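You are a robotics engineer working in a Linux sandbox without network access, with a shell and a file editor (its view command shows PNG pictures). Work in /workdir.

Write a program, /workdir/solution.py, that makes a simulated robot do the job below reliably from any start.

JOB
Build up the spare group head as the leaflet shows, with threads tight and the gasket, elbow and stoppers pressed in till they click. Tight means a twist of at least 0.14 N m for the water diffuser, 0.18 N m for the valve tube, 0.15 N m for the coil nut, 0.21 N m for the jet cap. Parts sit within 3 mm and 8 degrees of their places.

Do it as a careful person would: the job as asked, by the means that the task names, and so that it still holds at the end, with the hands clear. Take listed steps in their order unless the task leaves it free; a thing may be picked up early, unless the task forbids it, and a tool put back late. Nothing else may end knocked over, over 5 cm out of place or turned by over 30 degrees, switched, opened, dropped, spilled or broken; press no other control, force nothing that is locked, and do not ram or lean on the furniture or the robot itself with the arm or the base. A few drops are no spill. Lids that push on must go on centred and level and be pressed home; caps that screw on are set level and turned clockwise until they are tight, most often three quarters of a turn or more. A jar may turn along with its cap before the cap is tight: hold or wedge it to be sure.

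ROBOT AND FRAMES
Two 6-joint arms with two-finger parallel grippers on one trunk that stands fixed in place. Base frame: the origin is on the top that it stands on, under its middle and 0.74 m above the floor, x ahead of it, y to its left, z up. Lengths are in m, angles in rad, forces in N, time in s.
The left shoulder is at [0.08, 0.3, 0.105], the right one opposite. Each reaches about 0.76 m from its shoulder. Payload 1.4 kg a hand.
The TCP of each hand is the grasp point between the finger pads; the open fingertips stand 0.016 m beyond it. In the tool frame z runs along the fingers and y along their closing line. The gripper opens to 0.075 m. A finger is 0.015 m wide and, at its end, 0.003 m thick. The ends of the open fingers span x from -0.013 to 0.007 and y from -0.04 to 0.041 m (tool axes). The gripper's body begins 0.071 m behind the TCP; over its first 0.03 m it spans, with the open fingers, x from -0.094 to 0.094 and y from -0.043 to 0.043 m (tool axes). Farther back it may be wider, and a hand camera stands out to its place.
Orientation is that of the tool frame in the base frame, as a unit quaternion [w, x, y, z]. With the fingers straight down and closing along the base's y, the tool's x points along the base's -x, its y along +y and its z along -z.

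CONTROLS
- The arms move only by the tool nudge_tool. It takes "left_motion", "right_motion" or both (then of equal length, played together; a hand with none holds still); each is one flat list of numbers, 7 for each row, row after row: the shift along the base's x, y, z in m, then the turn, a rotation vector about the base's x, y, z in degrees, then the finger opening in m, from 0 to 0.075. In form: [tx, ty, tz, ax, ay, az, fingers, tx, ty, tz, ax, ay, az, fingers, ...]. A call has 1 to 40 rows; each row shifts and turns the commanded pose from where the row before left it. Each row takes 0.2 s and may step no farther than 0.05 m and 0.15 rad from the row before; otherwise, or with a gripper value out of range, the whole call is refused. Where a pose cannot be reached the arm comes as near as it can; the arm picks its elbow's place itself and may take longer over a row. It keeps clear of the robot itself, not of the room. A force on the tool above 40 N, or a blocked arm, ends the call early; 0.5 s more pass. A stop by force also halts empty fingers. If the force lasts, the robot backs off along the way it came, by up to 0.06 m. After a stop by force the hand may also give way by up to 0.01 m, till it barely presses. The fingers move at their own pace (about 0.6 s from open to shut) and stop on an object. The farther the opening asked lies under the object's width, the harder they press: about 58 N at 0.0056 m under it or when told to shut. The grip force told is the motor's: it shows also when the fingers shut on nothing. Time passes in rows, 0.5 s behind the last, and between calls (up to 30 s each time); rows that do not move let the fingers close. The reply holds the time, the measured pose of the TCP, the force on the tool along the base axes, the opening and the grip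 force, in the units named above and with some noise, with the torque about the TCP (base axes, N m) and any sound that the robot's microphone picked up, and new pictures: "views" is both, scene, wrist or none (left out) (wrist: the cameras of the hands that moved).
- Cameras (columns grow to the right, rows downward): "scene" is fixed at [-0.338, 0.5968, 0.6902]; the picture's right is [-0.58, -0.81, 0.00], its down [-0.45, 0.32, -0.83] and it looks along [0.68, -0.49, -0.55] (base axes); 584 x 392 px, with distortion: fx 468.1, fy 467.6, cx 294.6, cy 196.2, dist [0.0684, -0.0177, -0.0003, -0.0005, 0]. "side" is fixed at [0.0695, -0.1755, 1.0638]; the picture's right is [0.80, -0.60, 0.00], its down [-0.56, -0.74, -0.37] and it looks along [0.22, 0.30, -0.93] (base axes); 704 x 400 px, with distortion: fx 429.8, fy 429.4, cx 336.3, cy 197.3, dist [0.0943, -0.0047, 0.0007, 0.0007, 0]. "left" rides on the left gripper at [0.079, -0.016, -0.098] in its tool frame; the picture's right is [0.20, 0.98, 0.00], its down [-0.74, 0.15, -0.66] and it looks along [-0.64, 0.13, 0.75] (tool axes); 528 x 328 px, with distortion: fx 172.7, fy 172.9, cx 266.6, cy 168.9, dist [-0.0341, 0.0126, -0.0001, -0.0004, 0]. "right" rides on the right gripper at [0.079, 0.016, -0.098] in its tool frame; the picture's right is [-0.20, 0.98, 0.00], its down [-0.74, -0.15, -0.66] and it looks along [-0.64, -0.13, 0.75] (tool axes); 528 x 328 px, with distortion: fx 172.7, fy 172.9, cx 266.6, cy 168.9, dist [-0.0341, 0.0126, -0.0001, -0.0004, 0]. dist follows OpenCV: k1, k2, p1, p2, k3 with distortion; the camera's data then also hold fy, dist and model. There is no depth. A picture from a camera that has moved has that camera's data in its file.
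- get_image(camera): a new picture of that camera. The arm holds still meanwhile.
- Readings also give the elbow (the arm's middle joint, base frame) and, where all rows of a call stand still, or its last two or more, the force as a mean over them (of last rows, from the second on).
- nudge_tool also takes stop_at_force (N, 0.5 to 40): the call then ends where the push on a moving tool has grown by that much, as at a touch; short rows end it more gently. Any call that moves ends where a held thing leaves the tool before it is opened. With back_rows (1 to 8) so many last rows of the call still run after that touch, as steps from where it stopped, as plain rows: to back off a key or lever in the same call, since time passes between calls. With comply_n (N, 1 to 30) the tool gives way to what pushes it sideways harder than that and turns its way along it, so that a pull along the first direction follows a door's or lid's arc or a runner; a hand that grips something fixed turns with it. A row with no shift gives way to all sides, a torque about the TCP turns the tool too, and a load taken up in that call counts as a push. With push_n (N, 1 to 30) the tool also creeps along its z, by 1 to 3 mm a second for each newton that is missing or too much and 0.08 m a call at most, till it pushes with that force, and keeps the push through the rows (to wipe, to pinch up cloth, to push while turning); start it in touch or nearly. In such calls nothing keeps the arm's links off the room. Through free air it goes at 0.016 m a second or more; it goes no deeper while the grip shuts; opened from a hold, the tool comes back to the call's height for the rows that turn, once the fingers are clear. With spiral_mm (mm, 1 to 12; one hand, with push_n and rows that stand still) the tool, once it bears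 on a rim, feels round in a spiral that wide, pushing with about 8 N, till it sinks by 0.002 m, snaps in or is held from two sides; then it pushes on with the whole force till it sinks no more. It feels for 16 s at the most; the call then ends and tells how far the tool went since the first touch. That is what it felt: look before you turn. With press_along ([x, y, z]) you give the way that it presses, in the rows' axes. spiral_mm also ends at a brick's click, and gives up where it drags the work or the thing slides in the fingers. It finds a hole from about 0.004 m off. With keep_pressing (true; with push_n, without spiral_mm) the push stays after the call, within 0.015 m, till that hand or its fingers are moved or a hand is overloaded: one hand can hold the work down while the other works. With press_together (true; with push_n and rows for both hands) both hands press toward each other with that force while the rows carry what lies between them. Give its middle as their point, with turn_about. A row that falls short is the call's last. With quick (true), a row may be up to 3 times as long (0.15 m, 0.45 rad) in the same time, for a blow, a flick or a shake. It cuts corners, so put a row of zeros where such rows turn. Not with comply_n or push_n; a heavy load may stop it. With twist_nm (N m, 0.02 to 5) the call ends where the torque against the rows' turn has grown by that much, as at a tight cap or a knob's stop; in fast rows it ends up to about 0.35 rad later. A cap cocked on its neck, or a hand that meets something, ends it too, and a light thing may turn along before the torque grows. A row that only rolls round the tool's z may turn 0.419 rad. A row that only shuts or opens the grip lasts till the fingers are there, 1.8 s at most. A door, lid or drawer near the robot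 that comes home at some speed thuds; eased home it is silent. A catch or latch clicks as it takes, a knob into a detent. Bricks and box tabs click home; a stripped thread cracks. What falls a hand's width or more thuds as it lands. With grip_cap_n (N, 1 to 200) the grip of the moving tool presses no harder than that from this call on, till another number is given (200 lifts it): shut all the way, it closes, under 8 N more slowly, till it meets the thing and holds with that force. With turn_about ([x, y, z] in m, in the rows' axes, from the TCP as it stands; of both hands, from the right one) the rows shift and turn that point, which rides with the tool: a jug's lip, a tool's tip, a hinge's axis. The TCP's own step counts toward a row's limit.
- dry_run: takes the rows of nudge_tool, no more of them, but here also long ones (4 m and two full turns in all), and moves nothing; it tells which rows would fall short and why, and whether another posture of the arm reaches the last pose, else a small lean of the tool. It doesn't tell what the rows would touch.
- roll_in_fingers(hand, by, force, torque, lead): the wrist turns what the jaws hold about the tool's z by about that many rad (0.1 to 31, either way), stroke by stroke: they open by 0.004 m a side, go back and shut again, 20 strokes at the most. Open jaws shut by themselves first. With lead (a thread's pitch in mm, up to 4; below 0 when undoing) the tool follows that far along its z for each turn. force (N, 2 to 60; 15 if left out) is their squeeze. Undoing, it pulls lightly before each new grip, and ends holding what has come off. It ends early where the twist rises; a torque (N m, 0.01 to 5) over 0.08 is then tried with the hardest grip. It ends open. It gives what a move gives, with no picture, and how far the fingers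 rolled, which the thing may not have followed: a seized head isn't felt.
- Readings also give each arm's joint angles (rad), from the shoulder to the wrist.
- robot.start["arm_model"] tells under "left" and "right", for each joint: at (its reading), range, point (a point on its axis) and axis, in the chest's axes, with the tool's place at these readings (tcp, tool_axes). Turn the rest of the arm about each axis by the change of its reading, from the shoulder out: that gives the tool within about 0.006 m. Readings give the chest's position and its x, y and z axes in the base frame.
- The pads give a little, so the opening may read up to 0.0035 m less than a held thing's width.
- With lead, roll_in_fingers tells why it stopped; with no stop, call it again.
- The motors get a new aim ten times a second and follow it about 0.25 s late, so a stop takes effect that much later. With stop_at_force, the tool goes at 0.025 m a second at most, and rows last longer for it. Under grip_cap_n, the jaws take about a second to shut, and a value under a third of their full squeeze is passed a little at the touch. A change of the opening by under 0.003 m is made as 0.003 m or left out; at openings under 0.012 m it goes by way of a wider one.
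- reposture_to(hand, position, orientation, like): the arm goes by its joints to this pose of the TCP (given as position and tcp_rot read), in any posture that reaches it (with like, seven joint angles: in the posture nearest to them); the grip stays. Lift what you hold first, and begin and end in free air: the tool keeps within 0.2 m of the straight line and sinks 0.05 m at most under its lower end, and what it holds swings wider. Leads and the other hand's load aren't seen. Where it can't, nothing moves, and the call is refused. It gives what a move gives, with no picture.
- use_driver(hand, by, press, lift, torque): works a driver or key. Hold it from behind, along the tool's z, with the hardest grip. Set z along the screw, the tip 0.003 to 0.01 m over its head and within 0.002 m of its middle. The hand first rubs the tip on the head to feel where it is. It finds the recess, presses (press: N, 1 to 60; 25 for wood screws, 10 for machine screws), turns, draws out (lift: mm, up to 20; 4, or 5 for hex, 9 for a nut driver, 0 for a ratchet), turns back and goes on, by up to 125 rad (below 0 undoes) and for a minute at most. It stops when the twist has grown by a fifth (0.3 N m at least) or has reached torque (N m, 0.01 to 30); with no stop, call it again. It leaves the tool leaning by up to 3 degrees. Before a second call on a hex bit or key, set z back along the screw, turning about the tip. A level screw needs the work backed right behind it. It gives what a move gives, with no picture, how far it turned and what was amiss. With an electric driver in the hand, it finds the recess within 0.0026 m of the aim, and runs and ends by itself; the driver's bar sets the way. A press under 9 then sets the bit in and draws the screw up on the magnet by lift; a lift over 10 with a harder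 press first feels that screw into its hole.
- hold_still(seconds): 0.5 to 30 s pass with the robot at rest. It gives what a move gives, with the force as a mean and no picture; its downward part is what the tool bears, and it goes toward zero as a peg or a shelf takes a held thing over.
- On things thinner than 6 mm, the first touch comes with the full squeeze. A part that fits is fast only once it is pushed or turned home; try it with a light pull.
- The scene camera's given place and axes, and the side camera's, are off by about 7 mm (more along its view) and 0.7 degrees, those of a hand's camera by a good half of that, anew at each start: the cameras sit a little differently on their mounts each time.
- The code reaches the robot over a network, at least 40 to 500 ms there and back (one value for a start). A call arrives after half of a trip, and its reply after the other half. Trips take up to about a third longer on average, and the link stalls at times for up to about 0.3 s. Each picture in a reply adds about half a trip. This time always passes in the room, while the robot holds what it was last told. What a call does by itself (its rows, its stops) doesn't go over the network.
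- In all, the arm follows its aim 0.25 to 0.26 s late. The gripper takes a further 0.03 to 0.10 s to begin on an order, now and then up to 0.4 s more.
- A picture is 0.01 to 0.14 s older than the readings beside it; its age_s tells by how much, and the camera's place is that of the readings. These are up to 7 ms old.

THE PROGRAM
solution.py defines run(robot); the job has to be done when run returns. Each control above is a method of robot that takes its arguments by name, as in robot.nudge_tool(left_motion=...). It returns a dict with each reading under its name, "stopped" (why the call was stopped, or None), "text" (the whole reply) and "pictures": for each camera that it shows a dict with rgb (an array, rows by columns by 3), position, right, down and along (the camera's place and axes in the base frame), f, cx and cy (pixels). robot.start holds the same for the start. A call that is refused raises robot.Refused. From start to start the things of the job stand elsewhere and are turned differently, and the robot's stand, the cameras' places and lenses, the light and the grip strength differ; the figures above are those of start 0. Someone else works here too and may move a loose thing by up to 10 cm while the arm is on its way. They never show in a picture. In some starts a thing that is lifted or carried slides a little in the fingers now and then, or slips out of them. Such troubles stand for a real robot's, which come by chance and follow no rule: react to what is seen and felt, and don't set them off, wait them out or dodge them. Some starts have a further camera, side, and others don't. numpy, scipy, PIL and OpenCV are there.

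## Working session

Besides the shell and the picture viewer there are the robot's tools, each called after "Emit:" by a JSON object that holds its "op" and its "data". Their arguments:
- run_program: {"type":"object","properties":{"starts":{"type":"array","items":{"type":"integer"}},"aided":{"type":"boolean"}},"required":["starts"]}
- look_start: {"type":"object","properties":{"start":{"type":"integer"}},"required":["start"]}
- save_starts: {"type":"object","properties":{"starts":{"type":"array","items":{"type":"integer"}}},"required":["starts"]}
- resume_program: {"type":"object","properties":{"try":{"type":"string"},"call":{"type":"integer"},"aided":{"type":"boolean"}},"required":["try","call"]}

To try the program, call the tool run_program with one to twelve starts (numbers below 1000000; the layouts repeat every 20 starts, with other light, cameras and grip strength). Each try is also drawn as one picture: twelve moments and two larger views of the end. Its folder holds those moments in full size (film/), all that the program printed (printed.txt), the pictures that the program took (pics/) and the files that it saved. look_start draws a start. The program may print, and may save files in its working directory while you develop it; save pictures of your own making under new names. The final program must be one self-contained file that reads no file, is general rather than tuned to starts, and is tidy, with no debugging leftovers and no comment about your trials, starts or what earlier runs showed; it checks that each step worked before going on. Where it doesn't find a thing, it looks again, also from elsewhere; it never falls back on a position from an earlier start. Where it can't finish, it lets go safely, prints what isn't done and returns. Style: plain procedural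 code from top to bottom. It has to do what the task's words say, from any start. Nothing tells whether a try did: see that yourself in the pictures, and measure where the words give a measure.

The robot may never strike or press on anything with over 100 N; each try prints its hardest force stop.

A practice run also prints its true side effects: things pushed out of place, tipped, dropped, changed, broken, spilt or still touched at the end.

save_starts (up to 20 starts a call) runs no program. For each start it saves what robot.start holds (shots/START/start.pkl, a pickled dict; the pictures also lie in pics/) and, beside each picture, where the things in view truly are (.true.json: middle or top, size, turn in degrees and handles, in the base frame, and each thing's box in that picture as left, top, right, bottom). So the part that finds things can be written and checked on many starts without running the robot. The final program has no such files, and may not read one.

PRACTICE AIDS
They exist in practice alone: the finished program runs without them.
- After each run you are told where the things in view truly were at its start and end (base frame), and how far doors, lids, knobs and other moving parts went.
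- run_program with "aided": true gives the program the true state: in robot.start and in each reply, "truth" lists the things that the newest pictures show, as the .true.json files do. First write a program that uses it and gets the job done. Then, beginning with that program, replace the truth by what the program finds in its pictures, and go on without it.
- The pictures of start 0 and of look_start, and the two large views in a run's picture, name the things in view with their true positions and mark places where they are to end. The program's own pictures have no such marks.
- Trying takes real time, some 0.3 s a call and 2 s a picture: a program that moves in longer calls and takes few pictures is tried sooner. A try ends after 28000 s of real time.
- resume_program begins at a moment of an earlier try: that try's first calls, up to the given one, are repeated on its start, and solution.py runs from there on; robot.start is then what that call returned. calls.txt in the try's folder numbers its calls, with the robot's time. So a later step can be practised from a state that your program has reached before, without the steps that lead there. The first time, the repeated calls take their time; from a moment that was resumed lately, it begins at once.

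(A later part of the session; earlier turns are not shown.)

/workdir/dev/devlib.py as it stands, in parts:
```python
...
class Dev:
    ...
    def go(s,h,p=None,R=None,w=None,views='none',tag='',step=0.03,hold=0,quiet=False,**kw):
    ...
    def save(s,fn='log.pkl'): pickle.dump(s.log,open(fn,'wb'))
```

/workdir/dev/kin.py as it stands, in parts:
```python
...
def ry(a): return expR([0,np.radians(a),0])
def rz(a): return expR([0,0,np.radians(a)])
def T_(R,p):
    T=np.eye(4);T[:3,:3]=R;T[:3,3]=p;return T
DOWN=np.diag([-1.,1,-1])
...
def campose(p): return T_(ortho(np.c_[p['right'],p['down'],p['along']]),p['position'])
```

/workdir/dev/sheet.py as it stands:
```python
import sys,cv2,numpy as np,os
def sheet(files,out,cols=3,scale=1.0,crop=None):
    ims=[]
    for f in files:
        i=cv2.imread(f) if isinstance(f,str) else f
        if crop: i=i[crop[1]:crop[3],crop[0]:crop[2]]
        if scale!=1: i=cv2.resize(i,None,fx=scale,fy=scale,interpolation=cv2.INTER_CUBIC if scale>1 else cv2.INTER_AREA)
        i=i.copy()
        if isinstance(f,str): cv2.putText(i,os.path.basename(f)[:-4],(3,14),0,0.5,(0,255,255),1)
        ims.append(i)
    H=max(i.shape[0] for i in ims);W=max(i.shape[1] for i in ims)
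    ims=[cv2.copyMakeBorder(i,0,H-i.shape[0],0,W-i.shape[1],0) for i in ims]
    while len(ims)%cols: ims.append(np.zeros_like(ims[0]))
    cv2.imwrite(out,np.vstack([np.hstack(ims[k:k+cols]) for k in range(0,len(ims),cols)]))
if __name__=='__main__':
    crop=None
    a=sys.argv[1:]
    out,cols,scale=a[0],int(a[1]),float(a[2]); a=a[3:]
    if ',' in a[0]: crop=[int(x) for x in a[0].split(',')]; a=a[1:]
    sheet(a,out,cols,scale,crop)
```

View /tmp/a.png

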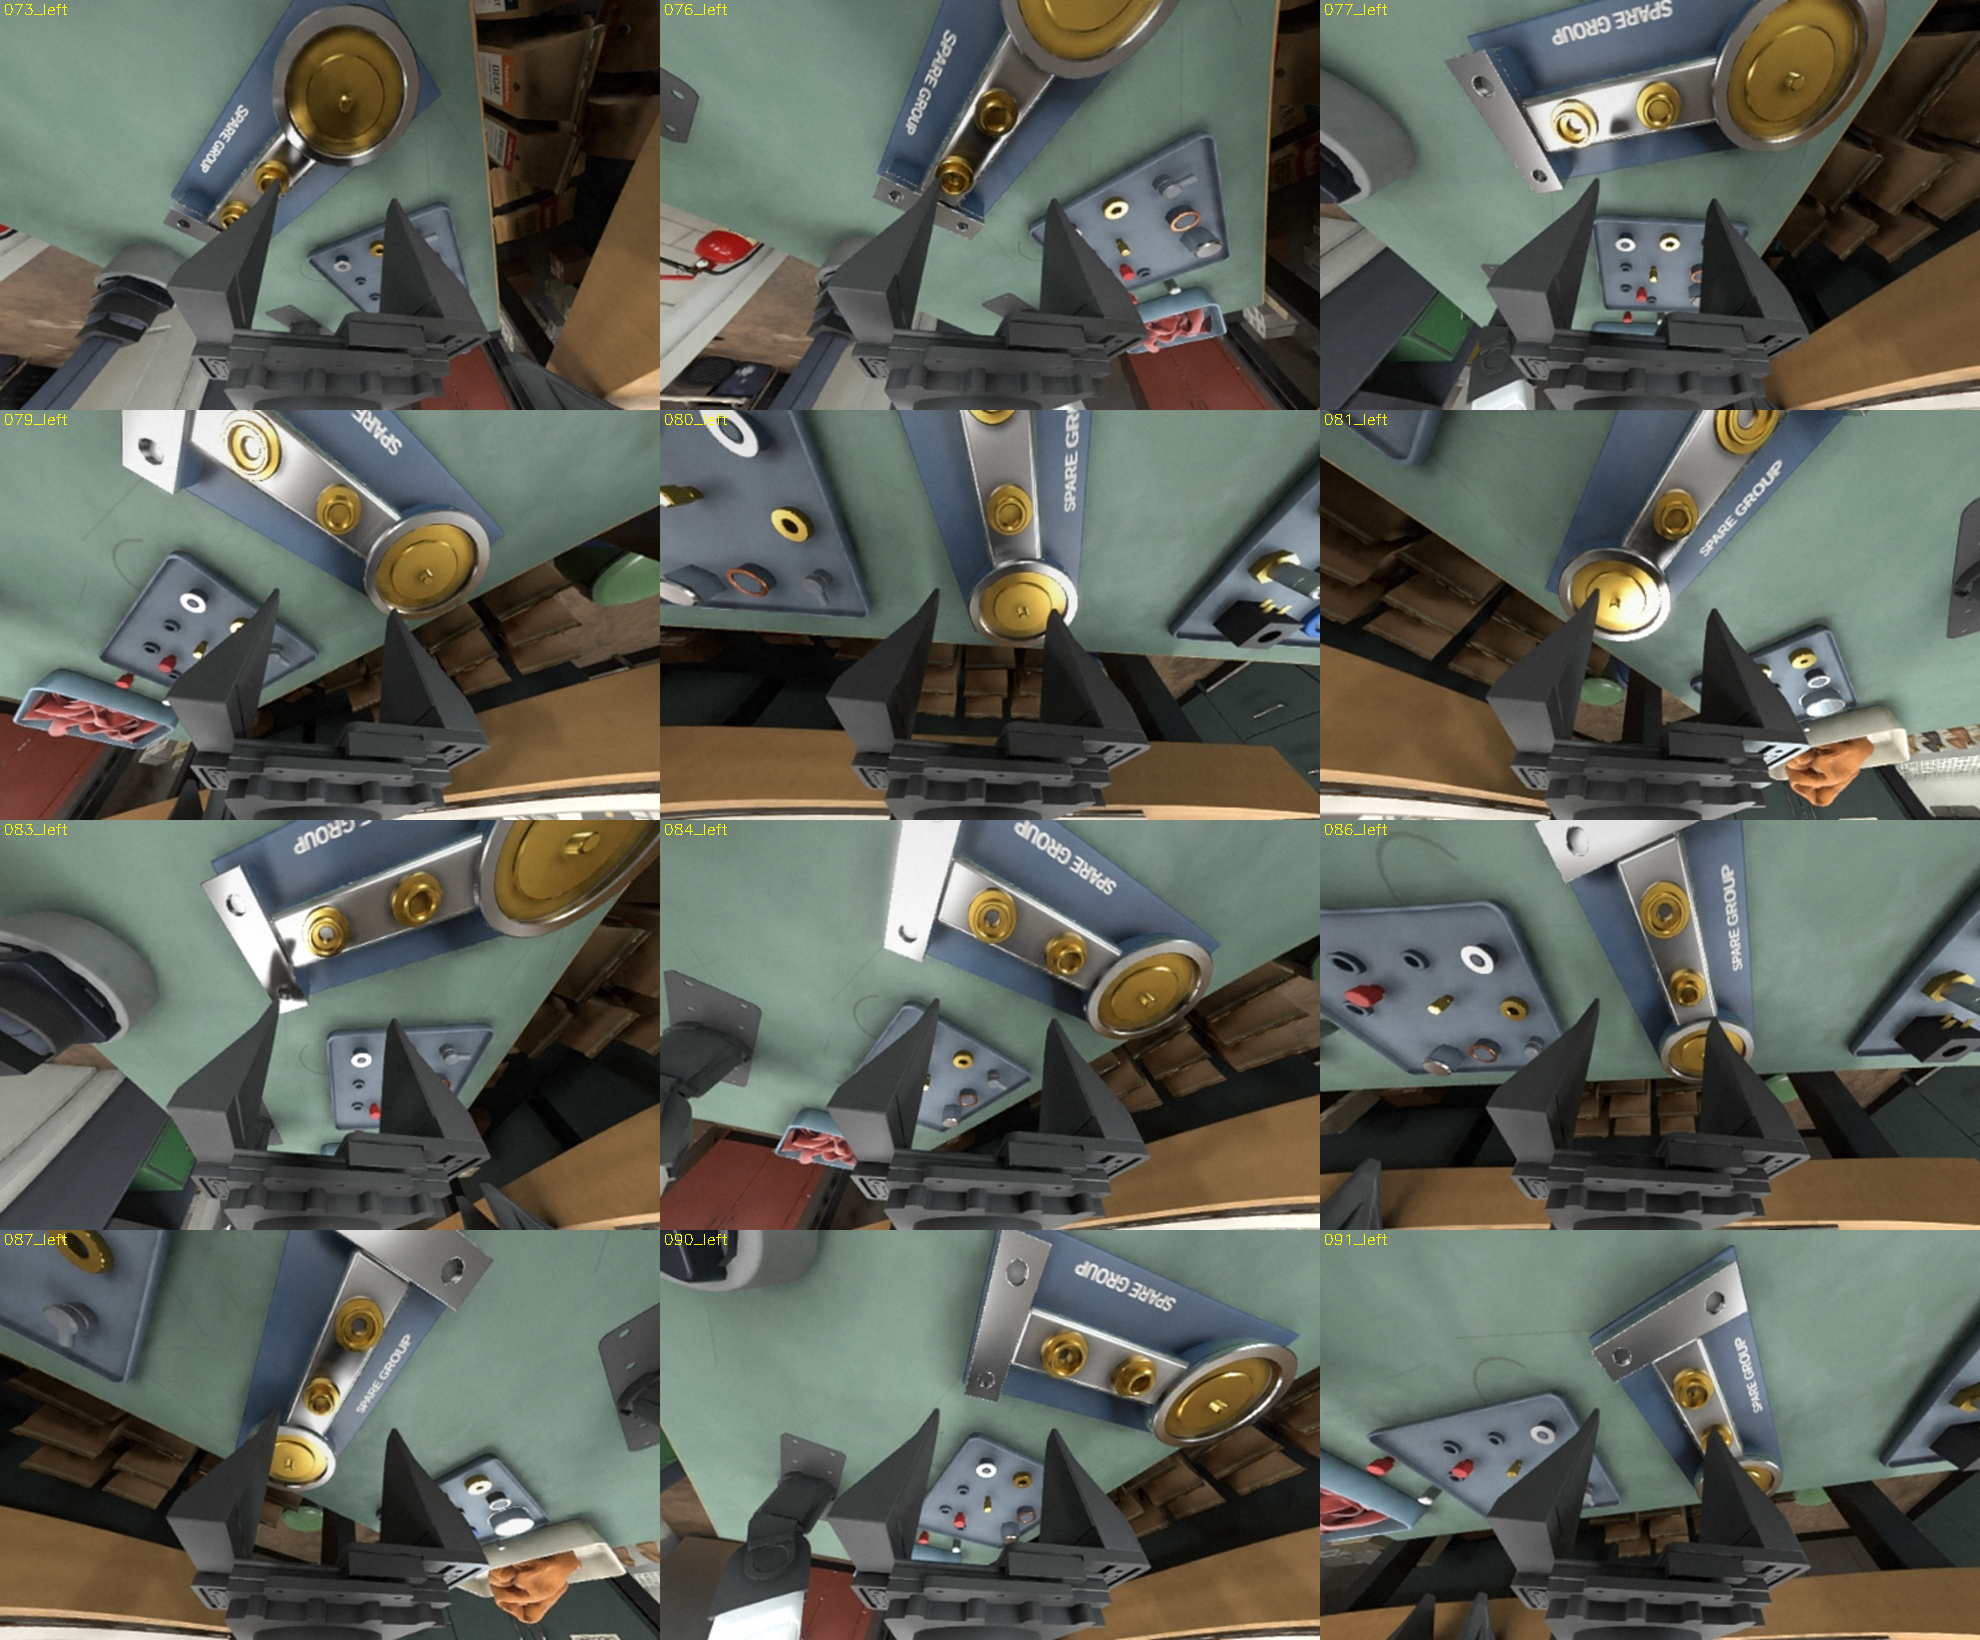

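View /tmp/b.png

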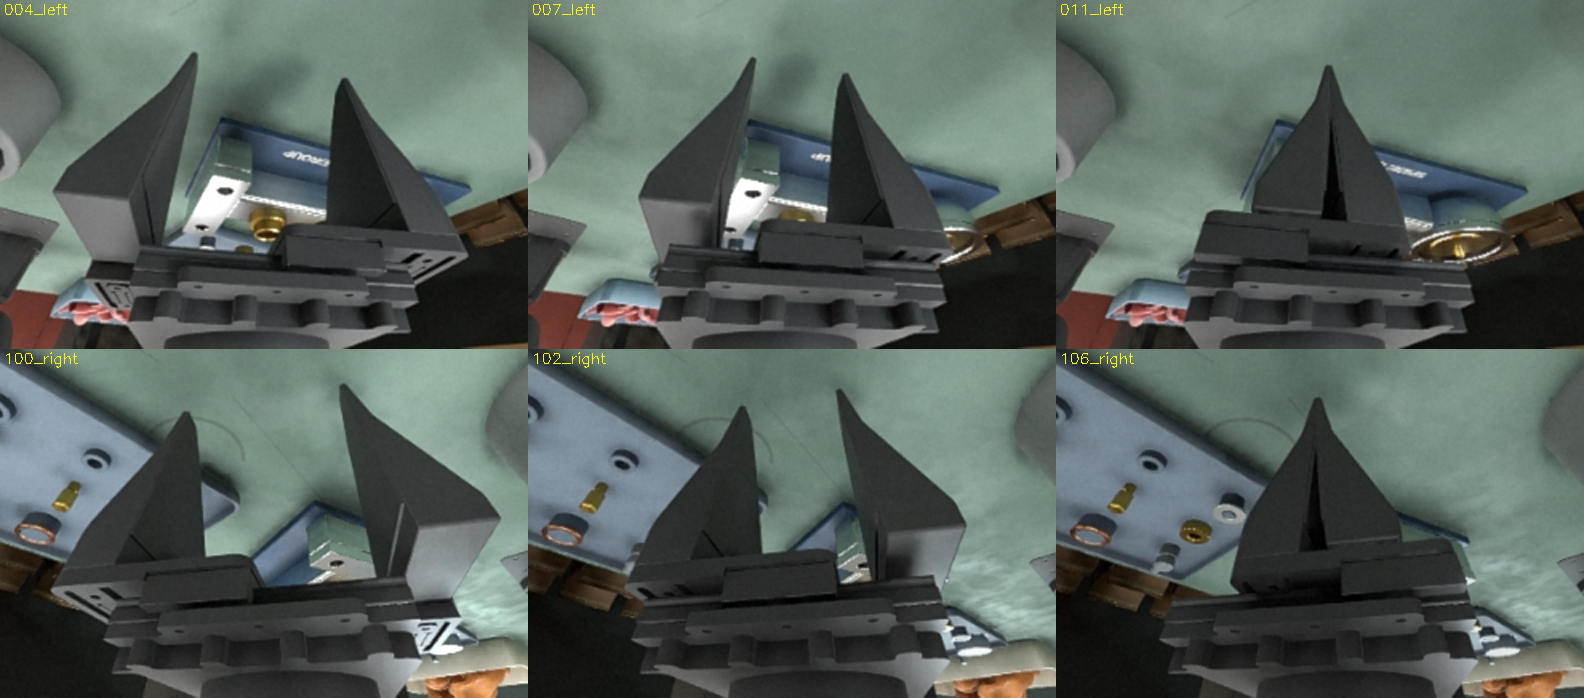

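```bash
cd /workdir/dev; cat >> kin.py <<'EOF'
import cv2
def Kd(p): return np.array([[p['f'],0,p['cx']],[0,p.get('fy',p['f']),p['cy']],[0,0,1]]),np.array(p.get('dist',[0]*5),float)
def proj(p,P,T=None):
    T=campose(p) if T is None else T
    X=(np.atleast_2d(P)-T[:3,3])@T[:3,:3]
    x,y=X[:,0]/X[:,2],X[:,1]/X[:,2];r2=x*x+y*y;k1,k2,p1,p2,k3=p['dist']
    g=1+r2*(k1+r2*(k2+r2*k3))
    return np.c_[p['f']*(x*g+2*p1*x*y+p2*(r2+2*x*x))+p['cx'],p['fy']*(y*g+p1*(r2+2*y*y)+2*p2*x*y)+p['cy']]
def rays(p,uv,T=None):
    T=campose(p) if T is None else T
    K,D=Kd(p);n=cv2.undistortPointsIter(np.array(uv,float).reshape(-1,1,2),K,D,None,None,(3,50,1e-9))[:,0]
    d=np.c_[n,np.ones(len(n))]@T[:3,:3].T
    return T[:3,3],d/np.linalg.norm(d,axis=1)[:,None]
def tri(obs):
    A=np.zeros((3,3));b=np.zeros(3)
    for o,d in obs:
        d=np.ravel(d);M=np.eye(3)-np.outer(d,d);A+=M;b+=M@o
    return np.linalg.solve(A,b)
EOF
python3 - <<'EOF'
import pickle,json,glob
from kin import *
np.set_printoptions(precision=3,suppress=True,linewidth=150)
s=pickle.load(open('../shots/0/start.pkl','rb'));P=s['pictures']
for a,b in [((182,29),(451,20)),((337,3),(641,176)),((368,120),(509,270))]:
    print(tri([rays(P['scene'],[a]),rays(P['side'],[b])]))
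for st in range(20):
    T={}
    for f in sorted(glob.glob(f'../shots/{st}/pics/*.true.json')):
        for t in json.load(open(f))['things']: T[t['name']]=t
    h=T['spare group head'];u=np.array([np.cos(np.radians(h['yaw'])),np.sin(np.radians(h['yaw']))]);c=np.array(h['centre'][:2])
    out=''
    for nm,x in(('bowl',-0.072),('valve',0.0),('jet',0.055),('blk',0.105)):
        p=c+u*x;out+=' %s(%.2f L%.2f R%.2f)'%(nm,p[0],np.hypot(p[0]-.06,p[1]-.3),np.hypot(p[0]-.06,p[1]+.3))
    print(st,out)
    print('    ',' '.join('%s %d,%d,%d'%(n.split()[-1][:5],*(np.array(T[n]['centre'][:2])*1000),T[n]['foot_top_z'][0]*1000)+('T' if T[n]['tilt'] else '') for n in ['water diffuser','blue gasket','valve plunger','drain elbow','flow jet','jet strainer','jet cap','red stopper']),T['blue gasket']['yaw'],T['drain elbow']['yaw'])
EOF
```

```text
[0.615 0.194 0.433]
[ 0.62  -0.223  0.44 ]
[ 0.476 -0.227  0.176]
0  bowl(0.35 L0.36 R0.47) valve(0.28 L0.33 R0.41) jet(0.22 L0.31 R0.38) blk(0.18 L0.30 R0.34)
     diffu 246,303,6 gaske 343,433,6 plung 298,504,0 elbow 358,-117,6 jet 286,-180,6 strai 315,-344,0 cap 365,-236,6 stopp 272,-241,6 -90.0 -90.0
1  bowl(0.19 L0.34 R0.32) valve(0.26 L0.40 R0.32) jet(0.30 L0.44 R0.34) blk(0.35 L0.49 R0.36)
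     diffu 246,203,6 gaske 343,333,6 plung 314,407,0 elbow 358,-217,6 jet 336,-378,6 strai 262,-445,0 cap 307,-320,6 stopp 233,-315,6 -90.0 -90.0
2  bowl(0.28 L0.39 R0.35) valve(0.30 L0.35 R0.42) jet(0.31 L0.32 R0.47) blk(0.32 L0.31 R0.52)
     diffu 245,241,6 gaske 335,376,6 plung 351,321,6 elbow 358,-167,6 jet 285,-271,6 strai 301,-230,6 cap 245,-339,6 stopp 238,-254,6 -87.0 -90.0
3  bowl(0.31 L0.39 R0.39) valve(0.24 L0.34 R0.37) jet(0.19 L0.30 R0.36) blk(0.14 L0.26 R0.36)
     diffu 246,253,6 gaske 343,383,6 plung 313,454,0 elbow 358,-167,6 jet 343,-391,0 strai 313,-296,6 cap 269,-265,6 stopp 249,-335,6 -90.0 -90.0
4  bowl(0.21 L0.27 R0.40) valve(0.28 L0.30 R0.44) jet(0.33 L0.33 R0.48) blk(0.38 L0.37 R0.52)
     diffu 246,353,6 gaske 348,465,6 plung 284,383,6 elbow 358,-67,6 jet 306,-270,0 strai 234,-245,6 cap 353,-203,6 stopp 312,-224,6 81.0 -90.0
5  bowl(0.15 L0.34 R0.29) valve(0.22 L0.35 R0.33) jet(0.28 L0.37 R0.37) blk(0.32 L0.39 R0.41)
     diffu 196,203,6 gaske 293,333,6 plung 251,257,6 elbow 308,-217,6 jet 291,-390,6 strai 206,-446,0 cap 240,-336,6 stopp 304,-336,6 -90.0 -90.0
6  bowl(0.17 L0.32 R0.32) valve(0.24 L0.33 R0.37) jet(0.29 L0.35 R0.41) blk(0.34 L0.38 R0.45)
     diffu 196,203,6 gaske 293,333,6 plung 262,268,6 elbow 308,-217,6 jet 196,-417,0 strai 230,-446,0 cap 258,-296,6 stopp 308,-436,0 -90.0 -90.0
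7  bowl(0.29 L0.31 R0.45) valve(0.26 L0.34 R0.38) jet(0.24 L0.37 R0.33) blk(0.22 L0.41 R0.28)
     diffu 246,253,6 gaske 343,383,6 plung 340,312,6 elbow 358,-167,6 jet 293,-271,6 strai 328,-342,6 cap 353,-303,6 stopp 259,-241,6 -90.0 -90.0
8  bowl(0.30 L0.25 R0.57) valve(0.33 L0.30 R0.53) jet(0.35 L0.35 R0.50) blk(0.37 L0.39 R0.47)
     diffu 246,353,6 gaske 343,483,6 plung 278,547,0 elbow 358,-67,6 jet 257,-182,6 strai 292,-169,6 cap 353,-203,6 stopp 274,-271,0 -90.0 -90.0
9  bowl(0.21 L0.25 R0.42) valve(0.28 L0.28 R0.48) jet(0.33 L0.31 R0.52) blk(0.37 L0.34 R0.56)
     diffu 246,353,6 gaske 343,483,6 plung 322,558,0 elbow 358,-67,6 jet 232,-190,6 strai 264,-184,6 cap 282,-125,6 stopp 235,-224,6 -90.0 -90.0
10  bowl(0.20 L0.36 R0.31) valve(0.26 L0.34 R0.38) jet(0.30 L0.34 R0.43) blk(0.34 L0.35 R0.48)
     diffu 248,249,6 gaske 339,383,6 plung 284,330,6 elbow 358,-167,6 jet 323,-382,0 strai 294,-304,6 cap 234,-321,6 stopp 285,-398,0 -88.0 -90.0
11  bowl(0.15 L0.17 R0.46) valve(0.22 L0.22 R0.47) jet(0.27 L0.27 R0.49) blk(0.32 L0.31 R0.50)
     diffu 246,303,6 gaske 343,433,6 plung 357,369,6 elbow 358,-117,6 jet 285,-232,6 strai 237,-343,0 cap 318,-341,0 stopp 266,-179,6 -90.0 -90.0
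12  bowl(0.24 L0.20 R0.53) valve(0.28 L0.27 R0.50) jet(0.32 L0.32 R0.48) blk(0.35 L0.37 R0.46)
     diffu 245,346,6 gaske 344,475,6 plung 301,399,6 elbow 358,-67,6 jet 294,-285,0 strai 244,-151,6 cap 365,-206,6 stopp 353,-296,0 -91.0 -90.0
13  bowl(0.31 L0.37 R0.41) valve(0.24 L0.34 R0.36) jet(0.18 L0.32 R0.33) blk(0.13 L0.31 R0.31)
     diffu 245,244,6 gaske 344,394,6 plung 276,332,6 elbow 358,-167,6 jet 242,-322,6 strai 358,-305,6 cap 366,-396,0 stopp 287,-345,6 -69.0 -90.0
14  bowl(0.32 L0.35 R0.45) valve(0.25 L0.30 R0.41) jet(0.19 L0.28 R0.38) blk(0.14 L0.27 R0.36)
     diffu 246,253,6 gaske 343,383,6 plung 282,325,6 elbow 358,-167,6 jet 299,-278,6 strai 353,-273,6 cap 299,-391,0 stopp 368,-347,6 -90.0 -90.0
15  bowl(0.18 L0.33 R0.32) valve(0.23 L0.30 R0.39) jet(0.27 L0.30 R0.44) blk(0.30 L0.30 R0.49)
     diffu 246,253,6 gaske 343,383,6 plung 301,307,6 elbow 358,-167,6 jet 307,-244,6 strai 312,-314,6 cap 353,-303,6 stopp 347,-390,0 -90.0 -90.0
16  bowl(0.30 L0.38 R0.39) valve(0.24 L0.31 R0.39) jet(0.20 L0.26 R0.41) blk(0.16 L0.21 R0.43)
     diffu 246,253,6 gaske 349,400,6 plung 300,284,6 elbow 358,-167,6 jet 362,-385,-3T strai 266,-311,6 cap 322,-394,0 stopp 263,-390,0 -107.0 -90.0
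17  bowl(0.15 L0.32 R0.31) valve(0.23 L0.35 R0.34) jet(0.28 L0.38 R0.37) blk(0.33 L0.41 R0.40)
     diffu 246,153,6 gaske 343,283,6 plung 352,217,6 elbow 358,-267,6 jet 321,-410,6 strai 278,-359,6 cap 352,-483,0 stopp 281,-490,0 -90.0 -90.0
18  bowl(0.32 L0.36 R0.44) valve(0.26 L0.34 R0.37) jet(0.21 L0.34 R0.33) blk(0.16 L0.35 R0.29)
     diffu 246,253,6 gaske 343,383,6 plung 301,307,6 elbow 358,-167,6 jet 257,-343,6 strai 348,-390,0 cap 261,-393,0 stopp 244,-246,6 -90.0 -90.0
19  bowl(0.28 L0.34 R0.42) valve(0.22 L0.27 R0.42) jet(0.18 L0.22 R0.43) blk(0.13 L0.18 R0.45)
     diffu 250,291,6 gaske 340,426,6 plung 261,501,0 elbow 358,-117,6 jet 232,-277,3T strai 287,-218,6 cap 282,-345,0 stopp 327,-294,6 -87.0 -90.0
```

```bash
cd /workdir/dev; python3 - <<'EOF'
import pickle,json,glob
from kin import *
from sheet import sheet
ims=[]
for st in range(20):
    T={}
    for f in sorted(glob.glob(f'../shots/{st}/pics/*.true.json')):
        for t in json.load(open(f))['things']:
            T[t['name']]=t
            if t['tilt'] and 'box' in t:
                cam=f.split('_')[-1].split('.')[0];b=t['box'];im=cv2.imread(f.replace('.true.json','.png'))
                im=cv2.copyMakeBorder(im,40,40,40,40,0);cx,cy=(b[0]+b[2])//2+40,(b[1]+b[3])//2+40
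                ims.append(cv2.resize(im[cy-30:cy+30,cx-30:cx+30],None,fx=5,fy=5,interpolation=cv2.INTER_CUBIC));print(st,cam,t)
    if st in(2,4,10,12,13,16,19): print(st,[(n,t['centre'][:2],t['yaw']) for n,t in T.items() if n in('water diffuser','valve seal','shower cup','valve tube','solenoid coil','blue gasket')])
sheet(ims,'/tmp/a.png',4)
EOF
```

```text
2 [('shower cup', [0.244, 0.375], -87.0), ('valve seal', [0.239, 0.297], -87.0), ('solenoid coil', [0.352, 0.269], -87.0), ('water diffuser', [0.245, 0.241], -87.0), ('blue gasket', [0.335, 0.376], -87.0), ('valve tube', [0.3, 0.241], -87.0)]
4 [('shower cup', [0.253, 0.487], -90.0), ('valve seal', [0.243, 0.41], -90.0), ('solenoid coil', [0.354, 0.375], -90.0), ('water diffuser', [0.246, 0.353], -90.0), ('blue gasket', [0.348, 0.465], 81.0), ('valve tube', [0.301, 0.35], -90.0)]
10 [('shower cup', [0.249, 0.383], -88.0), ('valve seal', [0.243, 0.306], -88.0), ('solenoid coil', [0.355, 0.276], -88.0), ('water diffuser', [0.248, 0.249], -88.0), ('blue gasket', [0.339, 0.383], -88.0), ('valve tube', [0.303, 0.249], -88.0)]
12 [('shower cup', [0.241, 0.482], -177.0), ('valve seal', [0.243, 0.403], -91.0), ('solenoid coil', [0.354, 0.367], -91.0), ('water diffuser', [0.245, 0.346], -91.0), ('blue gasket', [0.344, 0.475], -91.0), ('valve tube', [0.3, 0.342], -91.0)]
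13 [('shower cup', [0.242, 0.378], -86.0), ('valve seal', [0.238, 0.301], -86.0), ('solenoid coil', [0.351, 0.274], -86.0), ('water diffuser', [0.245, 0.244], -86.0), ('blue gasket', [0.344, 0.394], -69.0), ('valve tube', [0.301, 0.245], -86.0)]
16 right {'name': 'flow jet', 'centre': [0.362, -0.385, 0.006], 'size': [0.012, 0.012, 0.022], 'yaw': -3.0, 'tilt': 90, 'foot_top_z': [-0.003, 0.014], 'box': [208, 147, 224, 155]}
16 scene {'name': 'flow jet', 'centre': [0.362, -0.385, 0.006], 'size': [0.012, 0.012, 0.022], 'yaw': -3.0, 'tilt': 90, 'foot_top_z': [-0.003, 0.014], 'box': [422, 294, 433, 304]}
16 [('shower cup', [0.25, 0.407], -60.0), ('valve seal', [0.243, 0.31], -90.0), ('solenoid coil', [0.354, 0.275], -90.0), ('water diffuser', [0.246, 0.253], -90.0), ('blue gasket', [0.349, 0.4], -107.0), ('valve tube', [0.301, 0.25], -90.0)]
19 right {'name': 'flow jet', 'centre': [0.232, -0.277, 0.012], 'size': [0.012, 0.012, 0.022], 'yaw': 174.0, 'tilt': 90, 'foot_top_z': [0.003, 0.02], 'box': [257, 27, 279, 43]}
19 scene {'name': 'flow jet', 'centre': [0.232, -0.277, 0.012], 'size': [0.012, 0.012, 0.022], 'yaw': 174.0, 'tilt': 90, 'foot_top_z': [0.003, 0.02], 'box': [259, 158, 264, 163]}
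19 side {'name': 'flow jet', 'centre': [0.232, -0.277, 0.012], 'size': [0.012, 0.012, 0.022], 'yaw': 174.0, 'tilt': 90, 'foot_top_z': [0.003, 0.02], 'box': [509, 308, 521, 318]}
19 [('shower cup', [0.25, 0.425], -87.0), ('valve seal', [0.244, 0.348], -87.0), ('solenoid coil', [0.356, 0.319], -87.0), ('water diffuser', [0.25, 0.291], -87.0), ('blue gasket', [0.34, 0.426], -87.0), ('valve tube', [0.305, 0.291], -87.0)]
```

View /tmp/a.png

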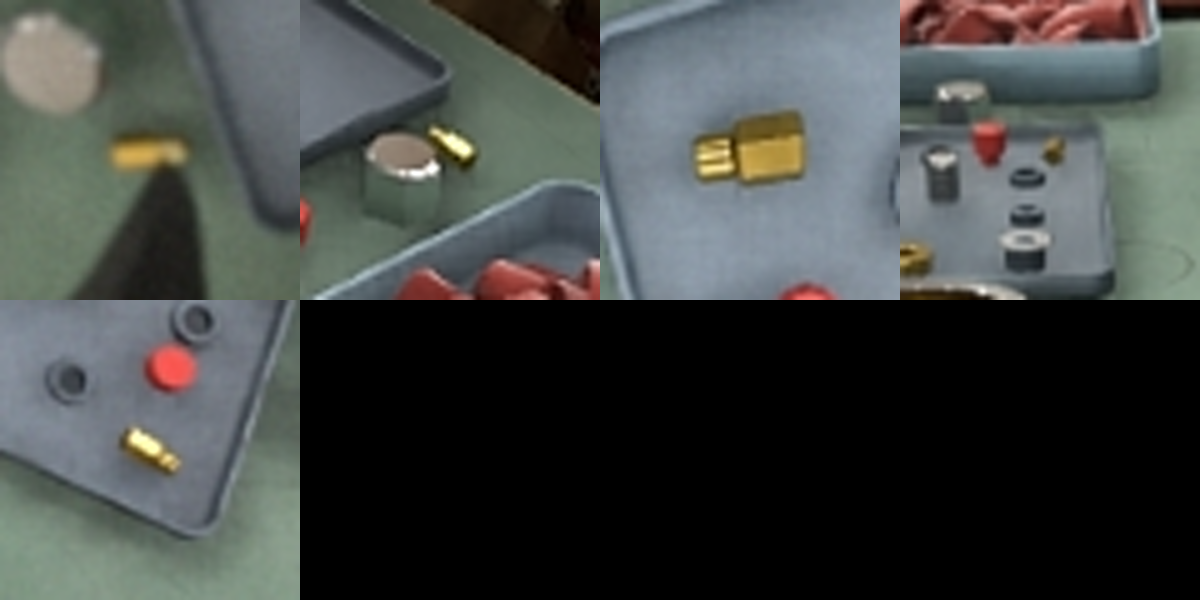

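```bash
cd /workdir; cat > solution.py <<'EOF'
import sys; sys.path.insert(0,'/workdir/dev')
from devlib import *
def run(robot):
    d=Dev(robot)
    h='right'
    R=ry(-62)@DOWN
    d.go(h,[0.36,-0.3,0.14],DOWN,quiet=True)
    d.go(h,[0.38,-0.25,0.25],ry(-40)@DOWN,quiet=True)
    for x,z in((0.478,0.275),(0.518,0.35),(0.555,0.42)):
        for y in((-0.16,-0.03,0.1) if z!=0.35 else (0.1,-0.03,-0.16)):
            d.go(h,[x-0.01,y,z],R,views='wrist',hold=1,quiet=True)
    d.go(h,[0.38,-0.25,0.3],ry(-50)@DOWN,quiet=True)
    d.go(h,[0.28,-0.3,0.14],DOWN,quiet=True)
    h='left'
    d.go(h,[0.3,0.3,0.14],DOWN,quiet=True)
    u=np.array([np.cos(np.radians(-164)),np.sin(np.radians(-164)),0]);c=np.array([0.276,0.053,0])
    R=rz(16)@DOWN
    p=c-u*0.02
    d.go(h,p+[0,0,0.12],R,views='wrist',hold=1)
    p=c+u*0.025
    d.go(h,p+[0,0,0.12],R,views='wrist',hold=1)
    d.go(h,p+[0,0,0.036],R,views='wrist',hold=1,stop_at_force=8)
    d.go(h,w=0,views='wrist',hold=3)
    for k in range(6):
        d.go(h,d.cmd[h][:3,3]+[0,0,0.008],views='both' if k==5 else 'none',hold=2)
    print([t for t in d.r['truth'] if 'group' in t['name']])
    d.go(h,d.cmd[h][:3,3]+[0,0,-0.048],hold=2,step=0.01)
    for k in range(5):
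        d.go(h,d.cmd[h][:3,3]+[0,0.016,0],rz(10)@d.cmd[h][:3,:3],hold=2)
    d.go(h,w=0.075,views='both',hold=3)
    d.go(h,d.cmd[h][:3,3]+[0,0,0.08],views='both')
    d.save()
EOF
```

```text
(no output)
```

Emit:
{"op": "run_program", "data": {"starts": [0], "aided": true}}

```text
start 0: the program ran to its end; ended at 43 s after 26 calls; force stops 0; side effects: none; picture: runs/004_start0/film.png
truly, at the start (base frame, m): spare group head middle [0.276, 0.053, 0.028], turned -164.0 degrees; shower cup middle [0.253, 0.437, 0.016], turned -90.0 degrees; valve seal middle [0.243, 0.36, 0.02], turned -90.0 degrees; valve plunger middle [0.298, 0.504, 0.014], turned 43.0 degrees; solenoid coil middle [0.354, 0.325, 0.024], turned -90.0 degrees; coil washer middle [0.246, -0.117, 0.019], turned -90.0 degrees; flow jet middle [0.286, -0.18, 0.017], turned 25.0 degrees; jet strainer middle [0.315, -0.344, 0.011], turned 28.0 degrees; copper ring middle [0.356, -0.18, 0.019], turned -90.0 degrees; water diffuser middle [0.246, 0.303, 0.012], turned -90.0 degrees; blue gasket middle [0.343, 0.433, 0.01], turned -90.0 degrees; valve tube middle [0.301, 0.3, 0.041], turned -90.0 degrees; coil nut middle [0.301, -0.117, 0.011], turned -90.0 degrees; drain elbow middle [0.358, -0.117, 0.017], turned -90.0 degrees; jet cap middle [0.365, -0.236, 0.019], turned 144.0 degrees; red stopper middle [0.272, -0.241, 0.016], turned -131.0 degrees
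truly, at the end (base frame, m): spare group head middle [0.272, 0.118, 0.028], turned -133.0 degrees; shower cup middle [0.253, 0.437, 0.016], turned -90.0 degrees; valve seal middle [0.243, 0.36, 0.02], turned -90.0 degrees; valve plunger middle [0.298, 0.504, 0.014], turned 43.0 degrees; solenoid coil middle [0.354, 0.325, 0.024], turned -90.0 degrees; coil washer middle [0.246, -0.117, 0.019], turned -90.0 degrees; flow jet middle [0.286, -0.18, 0.017], turned 25.0 degrees; jet strainer middle [0.315, -0.344, 0.011], turned 28.0 degrees; copper ring middle [0.356, -0.18, 0.019], turned -90.0 degrees; water diffuser middle [0.246, 0.303, 0.012], turned -90.0 degrees; blue gasket middle [0.343, 0.433, 0.01], turned -90.0 degrees; valve tube middle [0.301, 0.3, 0.041], turned -90.0 degrees; coil nut middle [0.301, -0.117, 0.011], turned -90.0 degrees; drain elbow middle [0.358, -0.117, 0.017], turned -90.0 degrees; jet cap middle [0.365, -0.236, 0.019], turned 144.0 degrees; red stopper middle [0.272, -0.241, 0.016], turned -131.0 degrees
ip  [ 0.545 -0.03   0.42 ] -9
skip  [0.545 0.1   0.42 ] -9
 l t 16.2 at [296.7  59.4 118. ] err [ 1.5  0.9 -2. ] [-0.2 -0.1 -0.1] F [-0.4, -0.3, -0.1] M [-0.03, 0.03, 0.04] w 0.075 0.0
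 l t 17.5 at [255.   47.4 116. ] err [ 3.   1.3 -4. ] [ 0.2  0.3 -0. ] F [0.2, -0.9, -0.7] M [-0.01, 0.05, -0.04] w 0.075 0.0
 l t 21.7 at [253.4  48.7  35.9] err [ 1.4  2.6 -0.1] [-0.2 -0.   0.1] F [0.7, 0.4, 0.4] M [0.02, 0.0, 0.01] w 0.075 0.1
 l t 23.5 at [254.3  47.1  35.1] err [ 2.3  1.  -0.9] [-0.3 -0.2  1.6] F [0.3, -3.2, 1.3] M [0.59, 0.07, 0.27] w 0.04 57.4
 l t 24.7 at [253.4  47.4  35.8] err [ 1.4  1.3 -8.2] [-0.1  0.2  1.7] F [-1.2, -1.3, -4.9] M [0.03, 0.05, 0.28] w 0.04 56.8
 l t 25.9 at [253.   47.7  36.2] err [  1.    1.6 -15.8] [0.1 0.2 1.8] F [-1.6, -0.4, -10.6] M [-0.14, 0.03, 0.35] w 0.04 56.8
 l t 27.1 at [253.3  47.5  36.8] err [  1.3   1.4 -23.2] [0.6 0.5 1.9] F [-3.2, 0.8, -16.2] M [-0.82, -0.07, 0.47] w 0.0398 56.3
 l t 28.3 at [253.1  47.3  37.2] err [  1.1   1.2 -30.8] [0.7 0.8 1.9] F [-3.3, 2.7, -21.6] M [-1.04, -0.15, 0.43] w 0.0398 56.4
 l t 29.5 at [253.   47.3  37.8] err [  1.    1.2 -38.2] [1.2 1.1 1.9] F [-4.1, 2.6, -23.7] M [-1.06, -0.2, 0.5] w 0.0398 56.6
 l t 30.7 at [253.4  46.8  39.3] err [  1.4   0.7 -44.7] [2.  1.4 2. ] F [-3.1, 0.6, -26.8] M [-0.93, -0.08, 0.44] w 0.04 55.8
[{'name': 'spare group head', 'centre': [0.276, 0.052, 0.029], 'size': [0.25, 0.116, 0.056], 'yaw': -164.0, 'tilt': 1, 'foot_top_z': [0.0, 0.059]}]
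 l t 32.8 at [253.5  46.1  36.1] err [ 1.5 -0.   0.1] [0.4 0.7 1.9] F [2.0, -2.7, 2.6] M [0.35, 0.16, 0.3] w 0.0398 56.1
 l t 34.1 at [254.4  48.8  34.9] err [  2.4 -13.3  -1.1] [-1.9 -1.7 -6.7] F [3.4, -8.0, -1.1] M [1.58, 0.72, -1.24] w 0.0408 58.6
 l t 35.5 at [256.6  58.1  33.9] err [  4.6 -20.   -2.1] [ -3.4  -2.9 -10.1] F [3.9, -11.0, -3.4] M [1.13, 0.31, -1.66] w 0.0421 57.8
 l t 36.9 at [258.8  71.9  33.2] err [  6.8 -22.2  -2.8] [ -4.   -3.2 -10.6] F [3.3, -9.4, -2.8] M [1.02, 0.38, -1.77] w 0.0432 57.9
 l t 38.3 at [259.4  87.1  32.8] err [  7.4 -23.   -3.2] [ -4.   -3.  -10.5] F [4.2, -10.1, -5.8] M [0.86, 0.53, -1.77] w 0.0437 58.2
 l t 39.7 at [257.8 102.6  33.3] err [  5.8 -23.5  -2.7] [ -4.5  -3.  -10.5] F [5.6, -9.8, -5.7] M [0.71, 0.64, -1.8] w 0.0443 58.0
 l t 41.3 at [258.5 118.2  35.5] err [ 6.5 -7.9 -0.5] [-1.7 -1.  -0.7] F [1.8, -1.7, 0.2] M [0.0, 0.0, -0.03] w 0.075 0.1
 l t 42.6 at [252.1 126.3 115.7] err [ 0.1  0.2 -0.3] [-0.2  0.5 -0.1] F [-0.5, 0.1, -1.1] M [-0.04, -0.03, -0.01] w 0.075 0.0
```

```bash
cd /workdir; P=runs/004_start0/pics; ls $P/*right.png; grep skip runs/004_start0/printed.txt; python3 - <<'EOF'
import glob,cv2,sys
sys.path.insert(0,'dev')
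from sheet import sheet
fs=sorted(glob.glob('runs/004_start0/pics/*right.png'))[1:7]
ims=[cv2.rotate(cv2.imread(f)[0:260,40:490],cv2.ROTATE_180) for f in fs]
sheet(ims,'/tmp/a.png',2,2.2)
EOF
```

```text
runs/004_start0/pics/000_right.png
runs/004_start0/pics/003_right.png
runs/004_start0/pics/004_right.png
runs/004_start0/pics/006_right.png
skip  [0.468 0.1   0.275] -9
skip  [0.508 0.1   0.35 ] -9
skip  [ 0.508 -0.03   0.35 ] -9
skip  [ 0.545 -0.16   0.42 ] -9
skip  [ 0.545 -0.03   0.42 ] -9
skip  [0.545 0.1   0.42 ] -9
```

View /tmp/a.png

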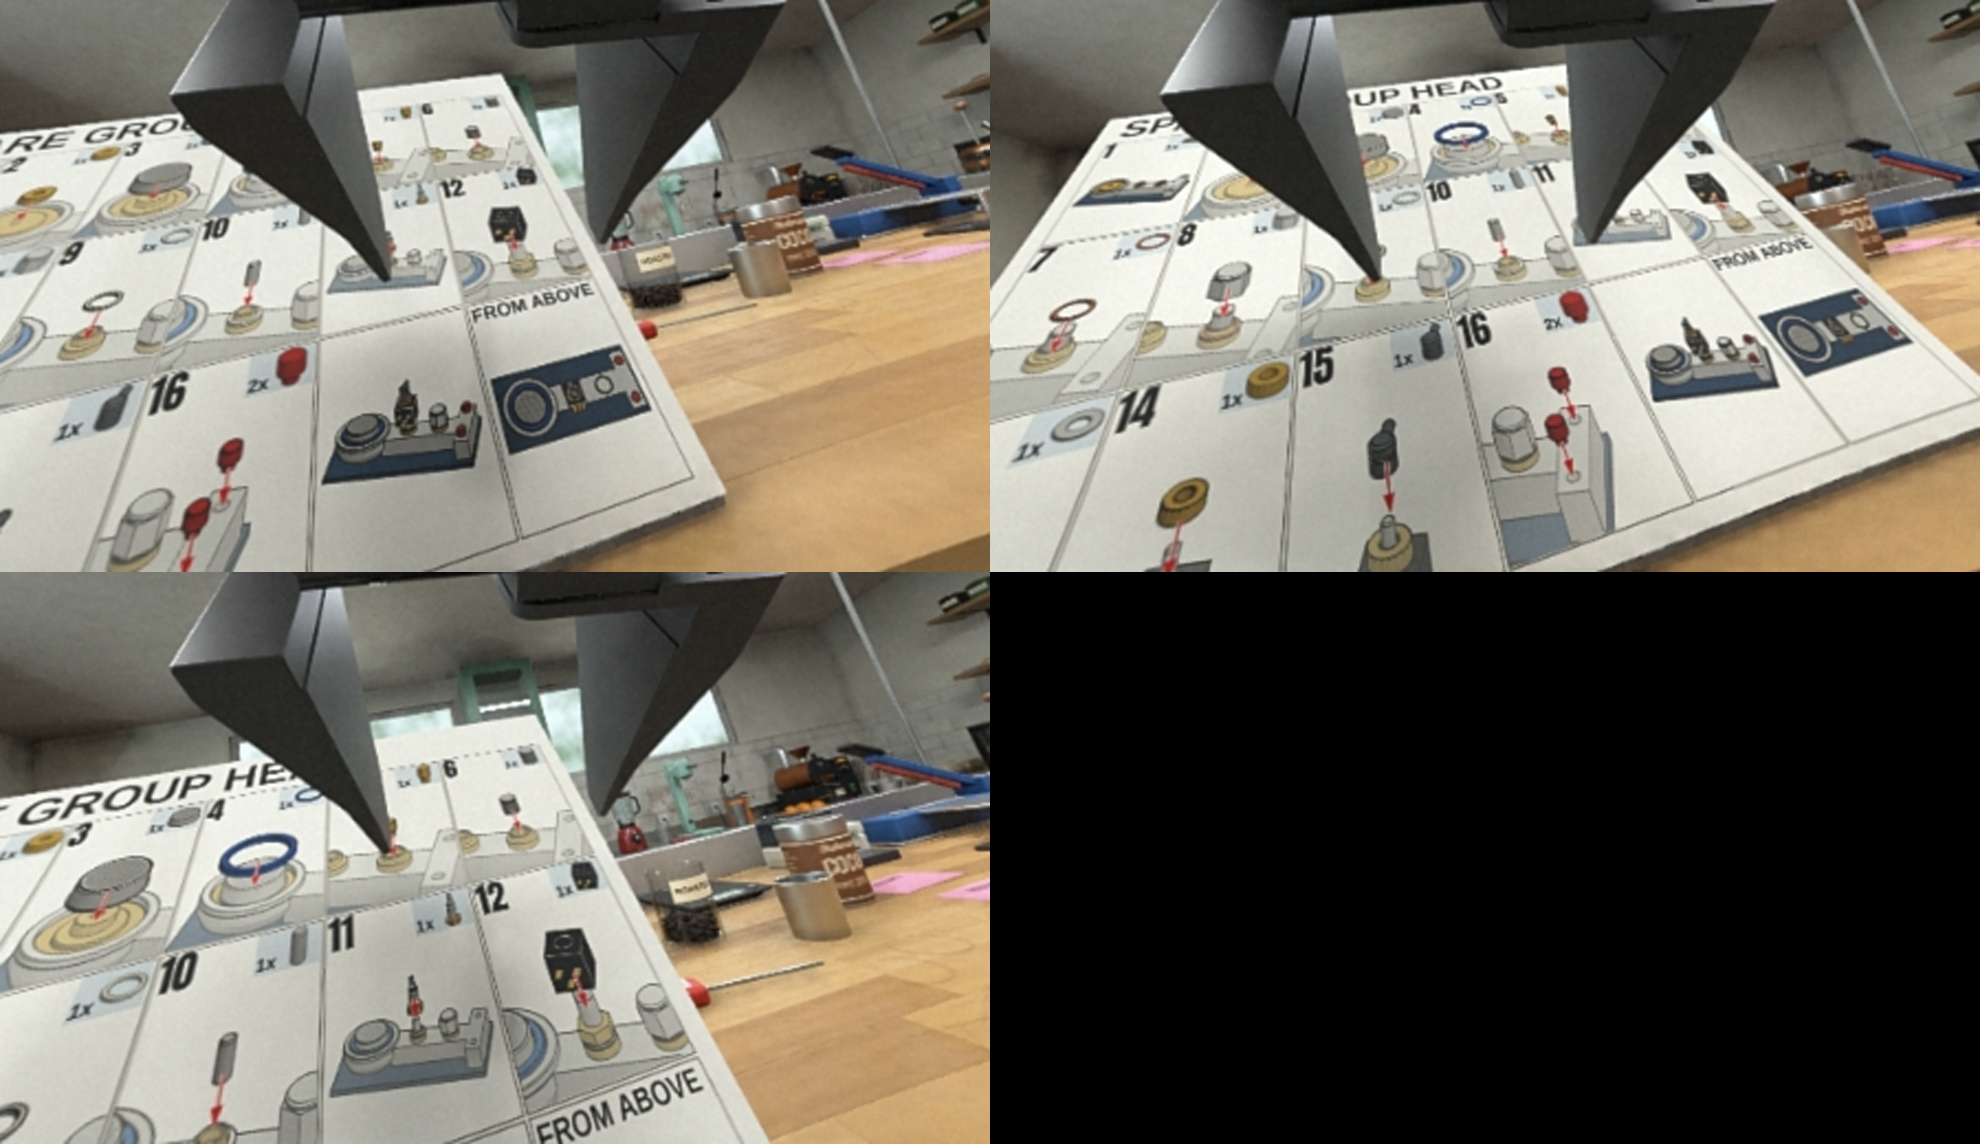

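```bash
cd /workdir/dev; cat > t1.py <<'EOF'
import pickle
from kin import *
from sheet import sheet
L=pickle.load(open('../runs/003_start0/log.pkl','rb'))
H=T_(rz(-164),[0.276,0.053,0])
def ortho_view(p,T,z,x0=-0.135,x1=0.135,y0=-0.07,y1=0.07,res=0.0004):
    xs=np.arange(x0,x1,res);ys=np.arange(y1,y0,-res);X,Y=np.meshgrid(xs,ys)
    uv=proj(p,np.c_[X.ravel(),Y.ravel(),np.full(X.size,z)],T).reshape(*X.shape,2).astype('f4')
    return cv2.remap(p['rgb'][...,::-1],uv[...,0],uv[...,1],cv2.INTER_CUBIC)
if __name__=='__main__':
  ims=[]
  for tag,h,c,r in L:
    if tag=='head':
        p=r['pictures'][h];T=np.linalg.inv(H)@campose(p);im=p['rgb'][...,::-1].copy()
        c=np.array([[-.125,-.058],[.125,-.058],[.125,.058],[-.125,.058],[-.125,-.058]])
        for a,b in zip(c[:-1],c[1:]):
            P=np.c_[np.linspace(a,b,30),np.full(30,0.008)]
            for u in proj(p,P,T):
                if np.abs(u).max()<2000: cv2.circle(im,tuple(np.round(u).astype(int)),1,(255,0,255),-1)
        ims.append(im)
  sheet(ims[0:24:2],'/tmp/a.png',4,0.85)
EOF
python3 t1.py
```

```text
(no output)
```

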